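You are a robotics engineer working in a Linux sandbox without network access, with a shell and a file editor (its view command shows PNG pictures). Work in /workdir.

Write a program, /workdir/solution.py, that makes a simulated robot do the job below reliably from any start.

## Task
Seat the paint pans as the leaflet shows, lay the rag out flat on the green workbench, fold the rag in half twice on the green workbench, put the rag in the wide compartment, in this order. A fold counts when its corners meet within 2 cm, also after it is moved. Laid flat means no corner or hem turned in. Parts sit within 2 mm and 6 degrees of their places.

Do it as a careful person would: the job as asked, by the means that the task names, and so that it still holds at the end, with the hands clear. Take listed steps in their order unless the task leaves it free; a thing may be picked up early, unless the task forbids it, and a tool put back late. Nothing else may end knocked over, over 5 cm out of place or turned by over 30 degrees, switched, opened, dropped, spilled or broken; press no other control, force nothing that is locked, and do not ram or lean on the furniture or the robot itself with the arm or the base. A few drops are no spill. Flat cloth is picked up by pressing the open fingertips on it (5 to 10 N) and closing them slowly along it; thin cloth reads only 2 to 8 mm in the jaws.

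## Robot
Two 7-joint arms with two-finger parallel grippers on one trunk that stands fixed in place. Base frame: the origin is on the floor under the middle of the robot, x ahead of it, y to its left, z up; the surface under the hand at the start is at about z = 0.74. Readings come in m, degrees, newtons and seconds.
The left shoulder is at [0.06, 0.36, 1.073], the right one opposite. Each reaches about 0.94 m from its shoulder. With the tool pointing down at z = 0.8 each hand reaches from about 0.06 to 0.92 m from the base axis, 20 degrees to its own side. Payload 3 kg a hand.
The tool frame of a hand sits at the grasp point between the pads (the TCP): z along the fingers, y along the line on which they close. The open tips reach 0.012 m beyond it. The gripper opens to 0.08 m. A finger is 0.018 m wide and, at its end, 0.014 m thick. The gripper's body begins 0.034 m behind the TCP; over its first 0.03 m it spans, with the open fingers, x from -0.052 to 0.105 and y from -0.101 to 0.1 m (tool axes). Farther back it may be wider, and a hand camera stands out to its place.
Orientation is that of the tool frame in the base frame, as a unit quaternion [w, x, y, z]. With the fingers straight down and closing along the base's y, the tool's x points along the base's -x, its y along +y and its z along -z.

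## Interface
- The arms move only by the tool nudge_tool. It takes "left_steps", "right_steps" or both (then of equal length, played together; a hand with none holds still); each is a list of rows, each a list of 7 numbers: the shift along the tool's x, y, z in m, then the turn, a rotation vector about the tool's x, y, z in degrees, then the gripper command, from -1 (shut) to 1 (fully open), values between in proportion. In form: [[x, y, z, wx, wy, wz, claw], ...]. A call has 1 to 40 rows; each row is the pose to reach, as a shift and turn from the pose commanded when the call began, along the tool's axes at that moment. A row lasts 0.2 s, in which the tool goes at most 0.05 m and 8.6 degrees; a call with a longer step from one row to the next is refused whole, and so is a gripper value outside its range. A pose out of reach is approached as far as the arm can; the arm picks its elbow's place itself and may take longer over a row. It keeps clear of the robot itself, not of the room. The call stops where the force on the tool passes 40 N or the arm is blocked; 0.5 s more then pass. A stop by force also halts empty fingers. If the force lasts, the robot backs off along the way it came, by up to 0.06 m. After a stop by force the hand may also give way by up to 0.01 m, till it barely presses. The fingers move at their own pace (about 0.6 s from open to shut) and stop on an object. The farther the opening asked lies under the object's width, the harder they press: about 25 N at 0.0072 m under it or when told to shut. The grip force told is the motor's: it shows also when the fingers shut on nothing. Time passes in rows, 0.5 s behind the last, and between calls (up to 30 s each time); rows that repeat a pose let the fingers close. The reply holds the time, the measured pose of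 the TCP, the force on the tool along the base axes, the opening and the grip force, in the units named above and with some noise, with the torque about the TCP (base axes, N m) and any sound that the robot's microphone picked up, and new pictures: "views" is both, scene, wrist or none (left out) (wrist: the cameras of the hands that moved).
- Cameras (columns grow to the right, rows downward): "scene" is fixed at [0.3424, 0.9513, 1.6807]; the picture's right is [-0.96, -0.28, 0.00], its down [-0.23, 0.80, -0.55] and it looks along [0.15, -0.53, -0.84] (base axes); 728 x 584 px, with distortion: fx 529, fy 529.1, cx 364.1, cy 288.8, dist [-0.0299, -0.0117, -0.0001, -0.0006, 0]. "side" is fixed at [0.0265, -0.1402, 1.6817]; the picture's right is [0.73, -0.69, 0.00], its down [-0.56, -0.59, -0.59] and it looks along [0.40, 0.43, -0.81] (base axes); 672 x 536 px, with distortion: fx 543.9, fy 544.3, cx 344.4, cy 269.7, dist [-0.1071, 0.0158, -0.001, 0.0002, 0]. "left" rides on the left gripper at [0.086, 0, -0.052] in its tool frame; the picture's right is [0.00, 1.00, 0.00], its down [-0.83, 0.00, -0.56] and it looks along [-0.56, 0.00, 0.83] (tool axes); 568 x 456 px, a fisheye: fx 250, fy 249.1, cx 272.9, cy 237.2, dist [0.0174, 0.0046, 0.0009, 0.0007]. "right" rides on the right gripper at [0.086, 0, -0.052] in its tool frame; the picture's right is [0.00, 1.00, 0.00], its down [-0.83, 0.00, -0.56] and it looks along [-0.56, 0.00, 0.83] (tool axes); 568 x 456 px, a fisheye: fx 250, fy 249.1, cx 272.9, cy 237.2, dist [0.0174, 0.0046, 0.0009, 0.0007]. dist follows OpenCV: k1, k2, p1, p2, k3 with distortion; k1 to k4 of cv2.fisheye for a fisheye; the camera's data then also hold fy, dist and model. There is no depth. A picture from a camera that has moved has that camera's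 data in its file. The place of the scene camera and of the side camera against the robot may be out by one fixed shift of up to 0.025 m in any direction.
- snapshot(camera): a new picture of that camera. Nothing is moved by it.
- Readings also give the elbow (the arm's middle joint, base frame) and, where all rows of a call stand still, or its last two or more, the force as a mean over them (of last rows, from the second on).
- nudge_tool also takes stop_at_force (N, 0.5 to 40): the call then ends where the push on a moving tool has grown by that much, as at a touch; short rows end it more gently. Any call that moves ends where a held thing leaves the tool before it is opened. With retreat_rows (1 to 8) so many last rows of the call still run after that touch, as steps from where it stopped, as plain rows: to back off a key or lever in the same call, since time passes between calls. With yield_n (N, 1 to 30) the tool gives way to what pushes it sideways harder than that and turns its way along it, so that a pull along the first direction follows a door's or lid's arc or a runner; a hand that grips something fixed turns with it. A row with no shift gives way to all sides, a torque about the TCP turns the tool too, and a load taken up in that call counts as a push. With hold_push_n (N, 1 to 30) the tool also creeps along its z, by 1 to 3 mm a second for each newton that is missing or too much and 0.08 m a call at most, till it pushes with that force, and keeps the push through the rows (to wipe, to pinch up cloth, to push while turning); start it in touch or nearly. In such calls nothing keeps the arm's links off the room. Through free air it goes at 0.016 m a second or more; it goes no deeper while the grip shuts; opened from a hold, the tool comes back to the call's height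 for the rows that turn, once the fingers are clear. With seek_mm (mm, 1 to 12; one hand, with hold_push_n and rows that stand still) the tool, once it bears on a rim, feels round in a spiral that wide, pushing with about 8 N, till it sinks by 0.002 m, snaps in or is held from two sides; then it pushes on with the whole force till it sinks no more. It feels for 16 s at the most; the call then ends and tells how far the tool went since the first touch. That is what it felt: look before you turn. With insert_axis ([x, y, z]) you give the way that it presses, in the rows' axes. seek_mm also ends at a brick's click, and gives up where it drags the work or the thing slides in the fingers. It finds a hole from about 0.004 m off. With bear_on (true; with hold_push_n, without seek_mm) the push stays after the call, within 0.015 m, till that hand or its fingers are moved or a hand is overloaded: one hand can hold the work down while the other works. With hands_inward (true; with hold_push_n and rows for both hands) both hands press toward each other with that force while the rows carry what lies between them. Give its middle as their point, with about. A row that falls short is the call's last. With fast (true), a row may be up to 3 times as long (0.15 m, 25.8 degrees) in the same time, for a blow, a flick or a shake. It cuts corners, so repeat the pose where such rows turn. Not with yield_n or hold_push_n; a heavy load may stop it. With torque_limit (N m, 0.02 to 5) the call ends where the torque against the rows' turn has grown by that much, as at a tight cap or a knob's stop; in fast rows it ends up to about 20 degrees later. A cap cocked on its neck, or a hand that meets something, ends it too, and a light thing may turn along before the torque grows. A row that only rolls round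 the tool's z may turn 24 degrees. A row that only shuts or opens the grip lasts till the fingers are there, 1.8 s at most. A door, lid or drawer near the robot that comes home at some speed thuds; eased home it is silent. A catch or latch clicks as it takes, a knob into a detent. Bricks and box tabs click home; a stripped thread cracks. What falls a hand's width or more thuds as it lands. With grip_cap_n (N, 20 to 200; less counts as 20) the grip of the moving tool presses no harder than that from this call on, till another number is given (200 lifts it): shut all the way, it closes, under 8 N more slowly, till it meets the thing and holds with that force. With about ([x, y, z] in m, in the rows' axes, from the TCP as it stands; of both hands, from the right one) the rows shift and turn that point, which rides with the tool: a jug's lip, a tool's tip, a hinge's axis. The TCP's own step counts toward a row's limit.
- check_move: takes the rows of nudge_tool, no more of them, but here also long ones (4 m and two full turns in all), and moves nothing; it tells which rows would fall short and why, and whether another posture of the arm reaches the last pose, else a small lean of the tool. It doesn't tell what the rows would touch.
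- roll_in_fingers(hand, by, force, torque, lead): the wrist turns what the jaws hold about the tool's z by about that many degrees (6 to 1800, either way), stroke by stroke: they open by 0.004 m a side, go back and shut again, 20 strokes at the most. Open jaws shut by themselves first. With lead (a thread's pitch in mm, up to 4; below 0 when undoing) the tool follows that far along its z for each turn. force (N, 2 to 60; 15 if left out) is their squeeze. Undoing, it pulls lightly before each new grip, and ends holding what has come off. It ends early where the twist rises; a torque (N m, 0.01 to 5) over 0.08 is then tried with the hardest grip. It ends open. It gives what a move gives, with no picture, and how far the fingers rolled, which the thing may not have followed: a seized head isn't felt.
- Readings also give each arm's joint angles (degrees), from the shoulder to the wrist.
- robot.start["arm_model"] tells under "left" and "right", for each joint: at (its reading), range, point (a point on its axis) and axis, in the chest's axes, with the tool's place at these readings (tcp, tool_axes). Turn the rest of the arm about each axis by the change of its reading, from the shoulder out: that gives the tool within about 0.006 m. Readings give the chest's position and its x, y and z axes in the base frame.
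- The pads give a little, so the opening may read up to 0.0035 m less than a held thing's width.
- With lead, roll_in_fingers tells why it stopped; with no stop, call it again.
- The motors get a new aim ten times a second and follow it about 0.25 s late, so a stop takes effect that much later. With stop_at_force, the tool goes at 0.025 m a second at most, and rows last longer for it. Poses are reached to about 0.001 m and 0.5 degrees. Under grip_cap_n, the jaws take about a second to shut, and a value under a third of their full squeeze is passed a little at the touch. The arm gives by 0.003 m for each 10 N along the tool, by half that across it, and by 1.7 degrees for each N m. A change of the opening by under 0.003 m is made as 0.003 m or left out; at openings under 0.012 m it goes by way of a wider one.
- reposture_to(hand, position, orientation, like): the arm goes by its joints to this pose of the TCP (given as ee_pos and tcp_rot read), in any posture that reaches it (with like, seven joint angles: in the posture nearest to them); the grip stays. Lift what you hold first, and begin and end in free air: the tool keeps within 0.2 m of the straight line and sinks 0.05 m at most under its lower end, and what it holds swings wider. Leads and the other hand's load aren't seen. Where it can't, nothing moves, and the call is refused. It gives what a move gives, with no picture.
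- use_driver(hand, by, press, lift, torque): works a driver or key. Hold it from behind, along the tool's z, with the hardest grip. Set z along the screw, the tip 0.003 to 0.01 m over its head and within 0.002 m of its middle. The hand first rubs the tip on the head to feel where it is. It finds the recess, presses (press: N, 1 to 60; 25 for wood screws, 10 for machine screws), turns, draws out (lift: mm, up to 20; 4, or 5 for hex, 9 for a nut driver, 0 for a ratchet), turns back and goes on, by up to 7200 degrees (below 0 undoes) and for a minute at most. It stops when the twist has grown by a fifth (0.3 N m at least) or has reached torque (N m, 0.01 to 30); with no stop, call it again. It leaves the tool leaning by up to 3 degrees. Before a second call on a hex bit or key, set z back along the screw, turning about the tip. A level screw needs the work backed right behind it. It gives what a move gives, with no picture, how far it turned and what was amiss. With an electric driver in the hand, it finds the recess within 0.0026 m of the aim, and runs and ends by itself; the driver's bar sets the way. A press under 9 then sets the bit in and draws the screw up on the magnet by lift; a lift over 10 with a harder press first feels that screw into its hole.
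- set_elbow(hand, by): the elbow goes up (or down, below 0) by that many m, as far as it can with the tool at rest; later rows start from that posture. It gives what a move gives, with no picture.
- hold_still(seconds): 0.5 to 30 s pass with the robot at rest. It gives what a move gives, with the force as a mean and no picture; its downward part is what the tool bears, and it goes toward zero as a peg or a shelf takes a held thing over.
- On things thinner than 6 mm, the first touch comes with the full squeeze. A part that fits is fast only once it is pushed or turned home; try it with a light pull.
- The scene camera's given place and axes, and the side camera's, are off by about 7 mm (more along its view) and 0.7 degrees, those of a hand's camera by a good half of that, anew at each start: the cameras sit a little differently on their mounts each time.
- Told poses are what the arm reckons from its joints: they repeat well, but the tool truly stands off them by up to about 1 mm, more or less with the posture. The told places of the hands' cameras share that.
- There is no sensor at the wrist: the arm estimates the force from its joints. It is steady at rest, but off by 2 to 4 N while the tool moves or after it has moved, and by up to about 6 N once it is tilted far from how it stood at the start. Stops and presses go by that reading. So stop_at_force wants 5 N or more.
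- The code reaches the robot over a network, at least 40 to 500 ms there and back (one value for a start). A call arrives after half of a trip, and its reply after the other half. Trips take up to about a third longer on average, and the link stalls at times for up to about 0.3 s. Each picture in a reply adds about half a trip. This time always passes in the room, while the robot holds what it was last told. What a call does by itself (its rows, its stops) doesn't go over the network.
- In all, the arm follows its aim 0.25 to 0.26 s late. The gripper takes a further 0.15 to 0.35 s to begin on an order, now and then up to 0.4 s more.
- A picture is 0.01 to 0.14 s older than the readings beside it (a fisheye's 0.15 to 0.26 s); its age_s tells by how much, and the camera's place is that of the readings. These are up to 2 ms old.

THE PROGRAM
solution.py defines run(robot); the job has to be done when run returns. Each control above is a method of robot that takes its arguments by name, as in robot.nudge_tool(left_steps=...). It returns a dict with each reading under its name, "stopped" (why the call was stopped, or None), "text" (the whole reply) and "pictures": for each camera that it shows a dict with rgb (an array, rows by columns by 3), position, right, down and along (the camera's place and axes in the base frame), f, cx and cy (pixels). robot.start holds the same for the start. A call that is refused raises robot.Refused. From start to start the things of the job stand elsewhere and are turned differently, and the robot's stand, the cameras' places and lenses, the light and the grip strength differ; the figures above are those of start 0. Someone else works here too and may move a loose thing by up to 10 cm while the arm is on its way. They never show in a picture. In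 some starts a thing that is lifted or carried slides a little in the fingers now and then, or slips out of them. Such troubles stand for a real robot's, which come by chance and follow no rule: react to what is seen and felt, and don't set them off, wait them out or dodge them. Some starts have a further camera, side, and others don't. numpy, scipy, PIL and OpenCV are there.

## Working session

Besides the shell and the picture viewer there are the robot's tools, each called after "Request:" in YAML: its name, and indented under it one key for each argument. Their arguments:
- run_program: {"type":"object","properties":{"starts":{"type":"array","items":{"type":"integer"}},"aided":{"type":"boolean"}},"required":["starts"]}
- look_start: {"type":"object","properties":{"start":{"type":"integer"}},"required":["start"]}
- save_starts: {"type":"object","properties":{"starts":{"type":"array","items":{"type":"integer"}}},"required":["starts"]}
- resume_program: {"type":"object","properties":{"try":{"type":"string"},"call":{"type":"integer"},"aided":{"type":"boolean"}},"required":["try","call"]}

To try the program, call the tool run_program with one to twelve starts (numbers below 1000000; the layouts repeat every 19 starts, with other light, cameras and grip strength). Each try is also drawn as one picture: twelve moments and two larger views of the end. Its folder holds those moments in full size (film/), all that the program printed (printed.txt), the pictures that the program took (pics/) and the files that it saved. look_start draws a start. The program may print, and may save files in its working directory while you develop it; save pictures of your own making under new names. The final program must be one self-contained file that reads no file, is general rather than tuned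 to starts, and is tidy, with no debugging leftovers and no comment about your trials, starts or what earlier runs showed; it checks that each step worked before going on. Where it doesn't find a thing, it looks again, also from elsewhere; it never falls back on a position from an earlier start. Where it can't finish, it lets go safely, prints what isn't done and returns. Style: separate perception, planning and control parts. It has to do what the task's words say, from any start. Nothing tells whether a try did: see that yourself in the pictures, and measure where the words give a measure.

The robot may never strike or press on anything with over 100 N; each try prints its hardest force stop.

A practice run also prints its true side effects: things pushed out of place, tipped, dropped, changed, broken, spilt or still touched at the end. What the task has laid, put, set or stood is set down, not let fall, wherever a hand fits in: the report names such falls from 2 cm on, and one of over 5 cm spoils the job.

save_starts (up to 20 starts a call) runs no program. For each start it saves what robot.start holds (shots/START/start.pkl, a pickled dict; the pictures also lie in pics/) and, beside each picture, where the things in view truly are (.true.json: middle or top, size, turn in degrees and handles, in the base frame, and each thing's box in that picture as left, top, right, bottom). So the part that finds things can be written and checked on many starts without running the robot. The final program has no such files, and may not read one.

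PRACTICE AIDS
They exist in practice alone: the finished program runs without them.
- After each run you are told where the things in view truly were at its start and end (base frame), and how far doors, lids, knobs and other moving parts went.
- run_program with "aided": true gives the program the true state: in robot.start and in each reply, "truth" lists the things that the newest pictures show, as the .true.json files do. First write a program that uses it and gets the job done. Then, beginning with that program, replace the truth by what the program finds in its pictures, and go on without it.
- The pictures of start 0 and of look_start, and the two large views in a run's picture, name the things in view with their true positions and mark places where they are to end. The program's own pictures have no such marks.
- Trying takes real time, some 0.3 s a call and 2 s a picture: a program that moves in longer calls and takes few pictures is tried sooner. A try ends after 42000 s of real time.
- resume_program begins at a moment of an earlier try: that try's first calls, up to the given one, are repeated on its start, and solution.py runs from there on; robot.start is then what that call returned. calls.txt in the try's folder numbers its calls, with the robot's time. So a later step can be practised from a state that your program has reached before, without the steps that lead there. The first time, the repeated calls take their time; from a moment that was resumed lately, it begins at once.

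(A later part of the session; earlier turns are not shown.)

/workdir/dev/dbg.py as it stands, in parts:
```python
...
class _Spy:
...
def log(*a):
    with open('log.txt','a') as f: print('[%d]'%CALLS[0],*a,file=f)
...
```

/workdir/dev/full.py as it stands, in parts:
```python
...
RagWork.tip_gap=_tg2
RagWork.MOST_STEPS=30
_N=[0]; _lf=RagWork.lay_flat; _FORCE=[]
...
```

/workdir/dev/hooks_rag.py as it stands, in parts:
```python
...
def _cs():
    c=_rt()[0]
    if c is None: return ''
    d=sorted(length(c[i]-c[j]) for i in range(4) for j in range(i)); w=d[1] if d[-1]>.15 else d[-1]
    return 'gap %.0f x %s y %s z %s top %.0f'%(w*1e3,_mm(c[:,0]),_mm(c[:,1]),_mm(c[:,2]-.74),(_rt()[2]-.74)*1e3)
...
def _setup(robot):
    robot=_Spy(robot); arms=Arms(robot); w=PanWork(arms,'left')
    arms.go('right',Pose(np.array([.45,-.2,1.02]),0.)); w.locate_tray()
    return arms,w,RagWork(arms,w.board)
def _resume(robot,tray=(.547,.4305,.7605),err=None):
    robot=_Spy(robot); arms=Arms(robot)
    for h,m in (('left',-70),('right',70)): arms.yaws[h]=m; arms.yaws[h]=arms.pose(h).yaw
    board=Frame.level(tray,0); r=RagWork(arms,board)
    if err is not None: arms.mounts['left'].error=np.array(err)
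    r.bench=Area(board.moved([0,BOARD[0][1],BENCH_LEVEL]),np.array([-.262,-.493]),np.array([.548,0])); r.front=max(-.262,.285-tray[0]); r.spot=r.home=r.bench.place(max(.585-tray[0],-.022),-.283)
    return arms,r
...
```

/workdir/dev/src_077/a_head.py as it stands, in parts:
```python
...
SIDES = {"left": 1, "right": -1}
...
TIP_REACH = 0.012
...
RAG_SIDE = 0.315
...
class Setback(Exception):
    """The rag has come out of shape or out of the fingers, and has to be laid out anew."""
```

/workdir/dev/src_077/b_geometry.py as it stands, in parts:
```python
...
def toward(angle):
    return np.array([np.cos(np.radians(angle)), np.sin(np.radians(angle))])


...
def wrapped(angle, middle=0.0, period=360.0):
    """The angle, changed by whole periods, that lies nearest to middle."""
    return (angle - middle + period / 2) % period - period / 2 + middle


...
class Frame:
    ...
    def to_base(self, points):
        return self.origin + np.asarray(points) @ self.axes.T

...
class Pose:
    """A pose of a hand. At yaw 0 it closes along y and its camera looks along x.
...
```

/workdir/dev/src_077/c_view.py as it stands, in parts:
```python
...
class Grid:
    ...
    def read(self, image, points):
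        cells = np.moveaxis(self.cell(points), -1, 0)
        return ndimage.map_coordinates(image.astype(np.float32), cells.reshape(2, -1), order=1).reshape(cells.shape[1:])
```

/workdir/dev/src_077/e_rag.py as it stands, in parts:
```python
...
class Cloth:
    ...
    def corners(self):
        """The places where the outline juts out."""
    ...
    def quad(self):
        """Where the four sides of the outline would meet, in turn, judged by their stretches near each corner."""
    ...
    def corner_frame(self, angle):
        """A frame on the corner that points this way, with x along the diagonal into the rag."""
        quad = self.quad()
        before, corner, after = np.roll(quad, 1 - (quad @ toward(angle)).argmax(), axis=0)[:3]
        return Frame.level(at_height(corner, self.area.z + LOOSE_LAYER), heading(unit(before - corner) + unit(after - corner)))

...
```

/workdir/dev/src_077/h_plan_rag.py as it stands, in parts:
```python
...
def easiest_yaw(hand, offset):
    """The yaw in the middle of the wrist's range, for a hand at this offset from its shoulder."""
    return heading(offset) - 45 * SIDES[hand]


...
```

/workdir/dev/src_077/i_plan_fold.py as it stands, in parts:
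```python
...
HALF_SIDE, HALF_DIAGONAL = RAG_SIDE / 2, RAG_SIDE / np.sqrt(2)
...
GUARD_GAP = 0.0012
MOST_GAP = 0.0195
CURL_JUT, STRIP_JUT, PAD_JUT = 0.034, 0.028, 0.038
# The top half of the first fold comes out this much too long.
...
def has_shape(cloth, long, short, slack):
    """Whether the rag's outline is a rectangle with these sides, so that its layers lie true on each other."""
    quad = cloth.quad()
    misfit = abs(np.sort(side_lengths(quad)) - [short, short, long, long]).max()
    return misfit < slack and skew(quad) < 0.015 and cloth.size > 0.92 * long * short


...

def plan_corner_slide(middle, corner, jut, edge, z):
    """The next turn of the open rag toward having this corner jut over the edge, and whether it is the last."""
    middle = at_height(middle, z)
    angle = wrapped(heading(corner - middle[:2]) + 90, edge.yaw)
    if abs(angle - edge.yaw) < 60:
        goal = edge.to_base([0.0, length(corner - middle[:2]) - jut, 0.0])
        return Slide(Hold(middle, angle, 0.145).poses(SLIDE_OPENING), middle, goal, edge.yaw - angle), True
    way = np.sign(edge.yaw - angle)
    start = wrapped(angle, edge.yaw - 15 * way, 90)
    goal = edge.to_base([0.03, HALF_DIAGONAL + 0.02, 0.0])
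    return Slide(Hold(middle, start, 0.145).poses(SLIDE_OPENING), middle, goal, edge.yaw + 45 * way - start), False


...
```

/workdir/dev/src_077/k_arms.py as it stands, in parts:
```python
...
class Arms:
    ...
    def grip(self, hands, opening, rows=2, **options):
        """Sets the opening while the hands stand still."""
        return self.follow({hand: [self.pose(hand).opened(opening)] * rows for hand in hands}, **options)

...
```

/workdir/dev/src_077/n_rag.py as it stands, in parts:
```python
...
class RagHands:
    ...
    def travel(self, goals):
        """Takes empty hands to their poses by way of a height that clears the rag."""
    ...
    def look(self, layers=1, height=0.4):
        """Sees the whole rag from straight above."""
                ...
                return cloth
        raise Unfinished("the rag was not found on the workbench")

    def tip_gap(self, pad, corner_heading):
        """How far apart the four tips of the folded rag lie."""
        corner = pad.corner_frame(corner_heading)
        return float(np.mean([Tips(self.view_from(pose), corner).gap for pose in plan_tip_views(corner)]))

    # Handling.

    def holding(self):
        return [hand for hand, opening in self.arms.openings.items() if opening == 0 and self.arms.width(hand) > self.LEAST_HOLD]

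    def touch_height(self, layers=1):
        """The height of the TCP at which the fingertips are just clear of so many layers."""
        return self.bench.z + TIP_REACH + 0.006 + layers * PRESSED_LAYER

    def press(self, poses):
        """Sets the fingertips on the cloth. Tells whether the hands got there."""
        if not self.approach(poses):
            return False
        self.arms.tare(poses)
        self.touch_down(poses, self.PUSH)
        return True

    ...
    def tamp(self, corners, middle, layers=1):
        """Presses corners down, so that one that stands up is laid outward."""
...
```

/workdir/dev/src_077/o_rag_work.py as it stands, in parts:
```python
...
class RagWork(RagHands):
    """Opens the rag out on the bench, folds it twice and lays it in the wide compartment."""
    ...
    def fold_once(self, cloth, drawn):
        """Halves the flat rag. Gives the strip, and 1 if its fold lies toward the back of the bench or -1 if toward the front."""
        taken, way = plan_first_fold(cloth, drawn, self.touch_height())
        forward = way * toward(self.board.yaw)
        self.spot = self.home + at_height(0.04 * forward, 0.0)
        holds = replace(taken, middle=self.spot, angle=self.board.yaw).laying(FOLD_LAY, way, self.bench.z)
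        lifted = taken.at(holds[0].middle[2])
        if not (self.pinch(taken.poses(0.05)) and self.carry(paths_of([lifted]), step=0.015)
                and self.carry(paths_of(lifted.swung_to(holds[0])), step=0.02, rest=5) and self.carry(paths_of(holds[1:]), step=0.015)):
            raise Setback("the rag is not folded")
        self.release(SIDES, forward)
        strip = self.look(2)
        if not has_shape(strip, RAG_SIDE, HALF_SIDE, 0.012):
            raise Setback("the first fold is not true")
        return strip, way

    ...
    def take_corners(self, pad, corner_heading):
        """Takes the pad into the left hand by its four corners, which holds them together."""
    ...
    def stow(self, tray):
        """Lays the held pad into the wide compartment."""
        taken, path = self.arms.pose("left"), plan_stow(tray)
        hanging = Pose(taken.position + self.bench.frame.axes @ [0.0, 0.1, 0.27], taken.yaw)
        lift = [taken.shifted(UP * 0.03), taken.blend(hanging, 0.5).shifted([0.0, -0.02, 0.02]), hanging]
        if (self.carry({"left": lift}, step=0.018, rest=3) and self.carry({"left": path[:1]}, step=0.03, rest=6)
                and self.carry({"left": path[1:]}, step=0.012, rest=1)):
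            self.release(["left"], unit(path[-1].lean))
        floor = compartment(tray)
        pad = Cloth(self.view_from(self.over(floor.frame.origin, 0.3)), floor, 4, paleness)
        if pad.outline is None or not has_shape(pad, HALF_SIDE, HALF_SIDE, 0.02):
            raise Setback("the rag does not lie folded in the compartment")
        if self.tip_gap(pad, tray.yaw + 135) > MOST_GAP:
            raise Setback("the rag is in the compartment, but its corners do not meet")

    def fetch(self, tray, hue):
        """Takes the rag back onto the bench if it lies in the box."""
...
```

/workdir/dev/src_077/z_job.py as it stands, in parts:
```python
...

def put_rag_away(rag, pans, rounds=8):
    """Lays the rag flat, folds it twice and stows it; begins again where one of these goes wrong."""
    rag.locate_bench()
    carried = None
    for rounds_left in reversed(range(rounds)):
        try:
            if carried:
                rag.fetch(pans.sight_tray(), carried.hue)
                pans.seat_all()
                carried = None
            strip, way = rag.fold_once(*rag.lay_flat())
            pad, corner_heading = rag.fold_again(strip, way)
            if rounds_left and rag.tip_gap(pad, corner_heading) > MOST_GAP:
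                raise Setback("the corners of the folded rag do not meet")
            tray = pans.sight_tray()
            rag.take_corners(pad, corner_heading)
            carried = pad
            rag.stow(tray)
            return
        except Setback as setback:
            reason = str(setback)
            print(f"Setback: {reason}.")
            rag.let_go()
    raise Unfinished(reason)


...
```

```bash
cd /workdir && python - <<'E'
def sub(f,a,b,n=1):
    s=open(f).read(); assert s.count(a)==n,(f,a,s.count(a))
    open(f,'w').write(s.replace(a,b))
sub('src/o_rag_work.py','has_shape(strip, RAG_SIDE, HALF_SIDE, 0.012)','has_shape(strip, RAG_SIDE, HALF_SIDE, 0.009)')
sub('src/i_plan_fold.py','MOST_GAP = 0.0195\n','MOST_GAP, MOST_UNEVENNESS = 0.0195, 0.0012\n')
sub('src/i_plan_fold.py','''def plan_corner_slide(''','''def plan_feeling(corner, shoulder):
    """The poses in which shut fingers feel the folded rag inside its corner of tips, and inside the two next to it."""
    aside = HALF_DIAGONAL / 2 - 0.038
    spots = [corner.to_base([x, y, TIP_REACH + 0.006]) for x, y in ((0.029, 0.0), (HALF_DIAGONAL / 2, aside), (HALF_DIAGONAL / 2, -aside))]
    return [Pose(spot, wrapped(corner.yaw + 90, easiest_yaw("left", spots[0] - shoulder), 180), opening=0.0) for spot in spots]


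def plan_corner_slide(''')
sub('src/n_rag.py','''    # Handling.
''','''    def thicknesses(self, pad, corner_heading):
        """How high the folded rag stands under a light push, near three of its corners."""
        heights = []
        for pose in plan_feeling(pad.corner_frame(corner_heading), self.arms.shoulders["left"]):
            if self.press({"left": pose}):
                self.arms.grip(["left"], None, rows=4, push=self.PUSH)
                heights.append(self.arms.pose("left").position[2] - TIP_REACH - pad.area.z)
        return heights

    def corners_meet(self, pad, corner_heading):
        """Whether the tips that show lie together, and no layer feels turned in."""
        heights = self.thicknesses(pad, corner_heading)
        return (not heights or np.ptp(heights) < MOST_UNEVENNESS) and self.tip_gap(pad, corner_heading) < MOST_GAP

    # Handling.
''')
sub('src/o_rag_work.py','if self.tip_gap(pad, tray.yaw + 135) > MOST_GAP:','if not self.corners_meet(pad, tray.yaw + 135):')
sub('src/o_rag_work.py','''            raise Setback("the rag is in the compartment, but its corners do not meet")
''','''            raise Setback("the rag is in the compartment, but its corners do not meet")
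        self.travel({"left": self.aside("left")})
''')
sub('src/z_job.py','if rounds_left and rag.tip_gap(pad, corner_heading) > MOST_GAP:','if rounds_left and not rag.corners_meet(pad, corner_heading):')
sub('src/z_job.py','rounds=8','rounds=12')
E
cat > dev/ragonly.py <<'E'
# rag only, logs feel + tips; both checks always run
def _cm(s,pad,h):
    corner=pad.corner_frame(h); hs=s.thicknesses(pad,h)
    log('== feel',np.round(np.array(hs)*1e3,1),'box' if pad.area is not s.bench else 'bench',_cs())
    g=s.tip_gap(pad,h)
    return (not hs or np.ptp(hs)<MOST_UNEVENNESS) and g<MOST_GAP
RagWork.corners_meet=_cm
_ga0=_Spy.__getattr__
def _ga(s,n):
    f=_ga0(s,n)
    def g(**kw):
        before={h:s.rep[h+'_ee_pos'] for h in SIDES} if 'rep' in s.__dict__ and 'left_ee_pos' in s.rep else None
        rep=f(**kw)
        if 'passed its limit' in (rep.get('stopped') or ''):
            import traceback
            log('   WHERE',[x.name for x in traceback.extract_stack()[-9:-1] if x.name!='g'],before,rep['stopped'][:330])
        return rep
    return g
_Spy.__getattr__=_ga
def run(robot):
    arms,pans,rag=_setup(robot); pans.seat_all=lambda: None
    try: put_rag_away(rag,pans)
    except Unfinished as e: log('== UNFINISHED',e)
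    log('== DONE',_cs())
E
sed -e '/^traced(PanWork/,$d' -e 's/RagWork.MOST_STEPS=30/RagWork.MOST_STEPS=22/' -e 's/_N\[0\]>4/_N[0]>2/' dev/full.py > dev/full_rag.py; cat dev/full_rag.py | tail -8
cat > /tmp/run.py <<'E'
def run(robot):
    arms,r=_resume(robot,(.547,.432,.7605))
    r.spot=np.array([.49,.03,.74])
    pad=r.look(4,.3); h=45
    r.tamp([max(pad.quad(), key=lambda corner: corner @ toward(h))], pad.middle, 4)
    pad=r.look(4,.3)
    log(r.corners_meet(pad,h))
    r.take_corners(pad,h)
    try: r.stow(r.board)
    except Setback: pass
    r.travel({"left": r.aside("left")})
E
./build.sh dev/hooks_rag.py dev/full_rag.py dev/ragonly.py /tmp/run.py && echo ok
```

```text
RagWork.tip_gap=_tg2
RagWork.MOST_STEPS=22
_N=[0]; _lf=RagWork.lay_flat; _FORCE=[]
def _lf2(s):
    _N[0]+=1
    if _N[0]>2: raise Unfinished('dev cap')
    return _lf(s)
RagWork.lay_flat=_lf2
ok
```

Request:
resume_program:
  try: "077_start106"
  call: 742
  aided: true

```text
start 106: the program ran to its end; ended at 1784 s after 61 calls; force stops 0; side effects: none; picture: runs/080_start106/film.png
truly, at the start (base frame, m): yellow paint pan middle [0.416, 0.613, 0.756], turned -150.0 degrees; orange paint pan middle [0.329, 0.762, 0.756], turned 90.0 degrees; red paint pan middle [0.408, 0.466, 0.756], turned 0.0 degrees; pink paint pan middle [0.345, 0.384, 0.756], turned 2.0 degrees; purple paint pan middle [0.345, 0.712, 0.756], turned -3.0 degrees; blue paint pan middle [0.408, 0.384, 0.756], turned 3.0 degrees; teal paint pan middle [0.4, 0.536, 0.756], turned 23.0 degrees; green paint pan middle [0.345, 0.466, 0.756], turned -1.0 degrees; brown paint pan middle [0.311, 0.554, 0.754], turned 61.0 degrees; black paint pan middle [0.356, 0.628, 0.756], turned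 -94.0 degrees; rag middle [0.589, 0.05, 0.765], its own corners [[0.624, 0.074, 0.741], [0.547, 0.141, 0.748], [0.611, 0.038, 0.792], [0.593, -0.097, 0.741]], 24% lying open; green workbench top [0.707, 0.518, 0.74], turned 90.0 degrees; wide compartment top [0.577, 0.641, 0.755], turned 90.0 degrees; paint board middle [0.515, 0.548, 0.75], turned -90.0 degrees; sketch box middle [0.577, 0.548, 0.761], turned -90.0 degrees
truly, at the end (base frame, m): yellow paint pan middle [0.633, 0.501, 0.762], turned 89.0 degrees; orange paint pan middle [0.634, 0.467, 0.762], turned 90.0 degrees; red paint pan middle [0.633, 0.433, 0.762], turned -90.0 degrees; pink paint pan middle [0.634, 0.399, 0.762], turned -90.0 degrees; purple paint pan middle [0.634, 0.366, 0.762], turned -90.0 degrees; blue paint pan middle [0.531, 0.501, 0.762], turned -89.0 degrees; teal paint pan middle [0.531, 0.467, 0.762], turned -90.0 degrees; green paint pan middle [0.532, 0.432, 0.762], turned -90.0 degrees; brown paint pan middle [0.532, 0.399, 0.762], turned -89.0 degrees; black paint pan middle [0.532, 0.364, 0.762], turned -90.0 degrees; rag middle [0.586, 0.648, 0.76], its own corners [[0.505, 0.716, 0.758], [0.521, 0.7, 0.759], [0.505, 0.714, 0.761], [0.504, 0.715, 0.756]], 26% lying open; green workbench top [0.707, 0.518, 0.74], turned 90.0 degrees; wide compartment top [0.577, 0.644, 0.755], turned 90.0 degrees; paint board middle [0.515, 0.548, 0.75], turned -90.0 degrees; sketch box middle [0.577, 0.55, 0.761], turned -90.0 degrees
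```

```bash
cd /workdir && cat runs/080_start106/log.txt | tail -60; ls runs | tail; cat build.sh; wc -l src/*
```

```text
[2] look 0 L4 size 0.25 [159 161 151 152]  gap 20 x [544 531 539 540] y [116 102 118 115] z [ 3  7 11  1] top 25 t 1642
[2]   tamp
[7] look 1 L4 size 0.25 [158 161 149 158]  gap 20 x [544 531 544 540] y [117 103 118 116] z [2 5 5 1] top 25 t 1652
[19] == feel [4.9 5.1 3.9] bench gap 20 x [544 531 544 540] y [117 103 118 116] z [3 5 5 1] top 21
[23] == tips padc [11  1] gap 20 x [544 531 544 540] y [117 103 118 116] z [3 5 5 1] top 21
[23] True
[24]   slide [468  44] [ 410 -120] -135
[32] look 4 L4 size 0.24 [159 137 136 159] cut gap 20 x [410 409 410 412] y [-226 -208 -227 -223] z [-4  4  3 -5] top 23 t 1710
[37]   take True left [ 412 -194] yaw 1.1 lean 35 w 7.7
[44] == stowed 5 L4 size 0.24 [146 154 154 159]  gap 23 x [506 522 505 505] y [716 700 715 715] z [19 22 24 17] top 40 
[56] == feel [4.7 6.  3.6] box gap 23 x [505 521 505 504] y [716 700 714 715] z [18 20 21 16] top 37
[60] == tips close [10  4] gap 23 x [505 521 505 504] y [716 700 714 715] z [18 19 21 16] top 37
[60] == SETBACK the rag is in the compartment, but its corners do not meet
077_start105
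077_start106
077_start107
077_start108
077_start109
077_start110
077_start111
078_start106
079_start106
080_start106
#!/bin/bash
# ./build.sh            -> final solution.py ;  ./build.sh dev/x.py -> with dev hooks
cd /workdir; if [ -z "$1" ]; then cat src/*.py > solution.py; else cat src/*.py dev/dbg.py "$@" > solution.py; fi; python -c "import ast;ast.parse(open('solution.py').read())"
    57 src/a_head.py
   125 src/b_geometry.py
    92 src/c_view.py
   262 src/d_paint.py
   234 src/e_rag.py
    62 src/f_tips.py
   182 src/g_plan_paint.py
   281 src/h_plan_rag.py
   194 src/i_plan_fold.py
   131 src/k_arms.py
   341 src/m_pans.py
   234 src/n_rag.py
   218 src/o_rag_work.py
    44 src/z_job.py
  2457 total
```

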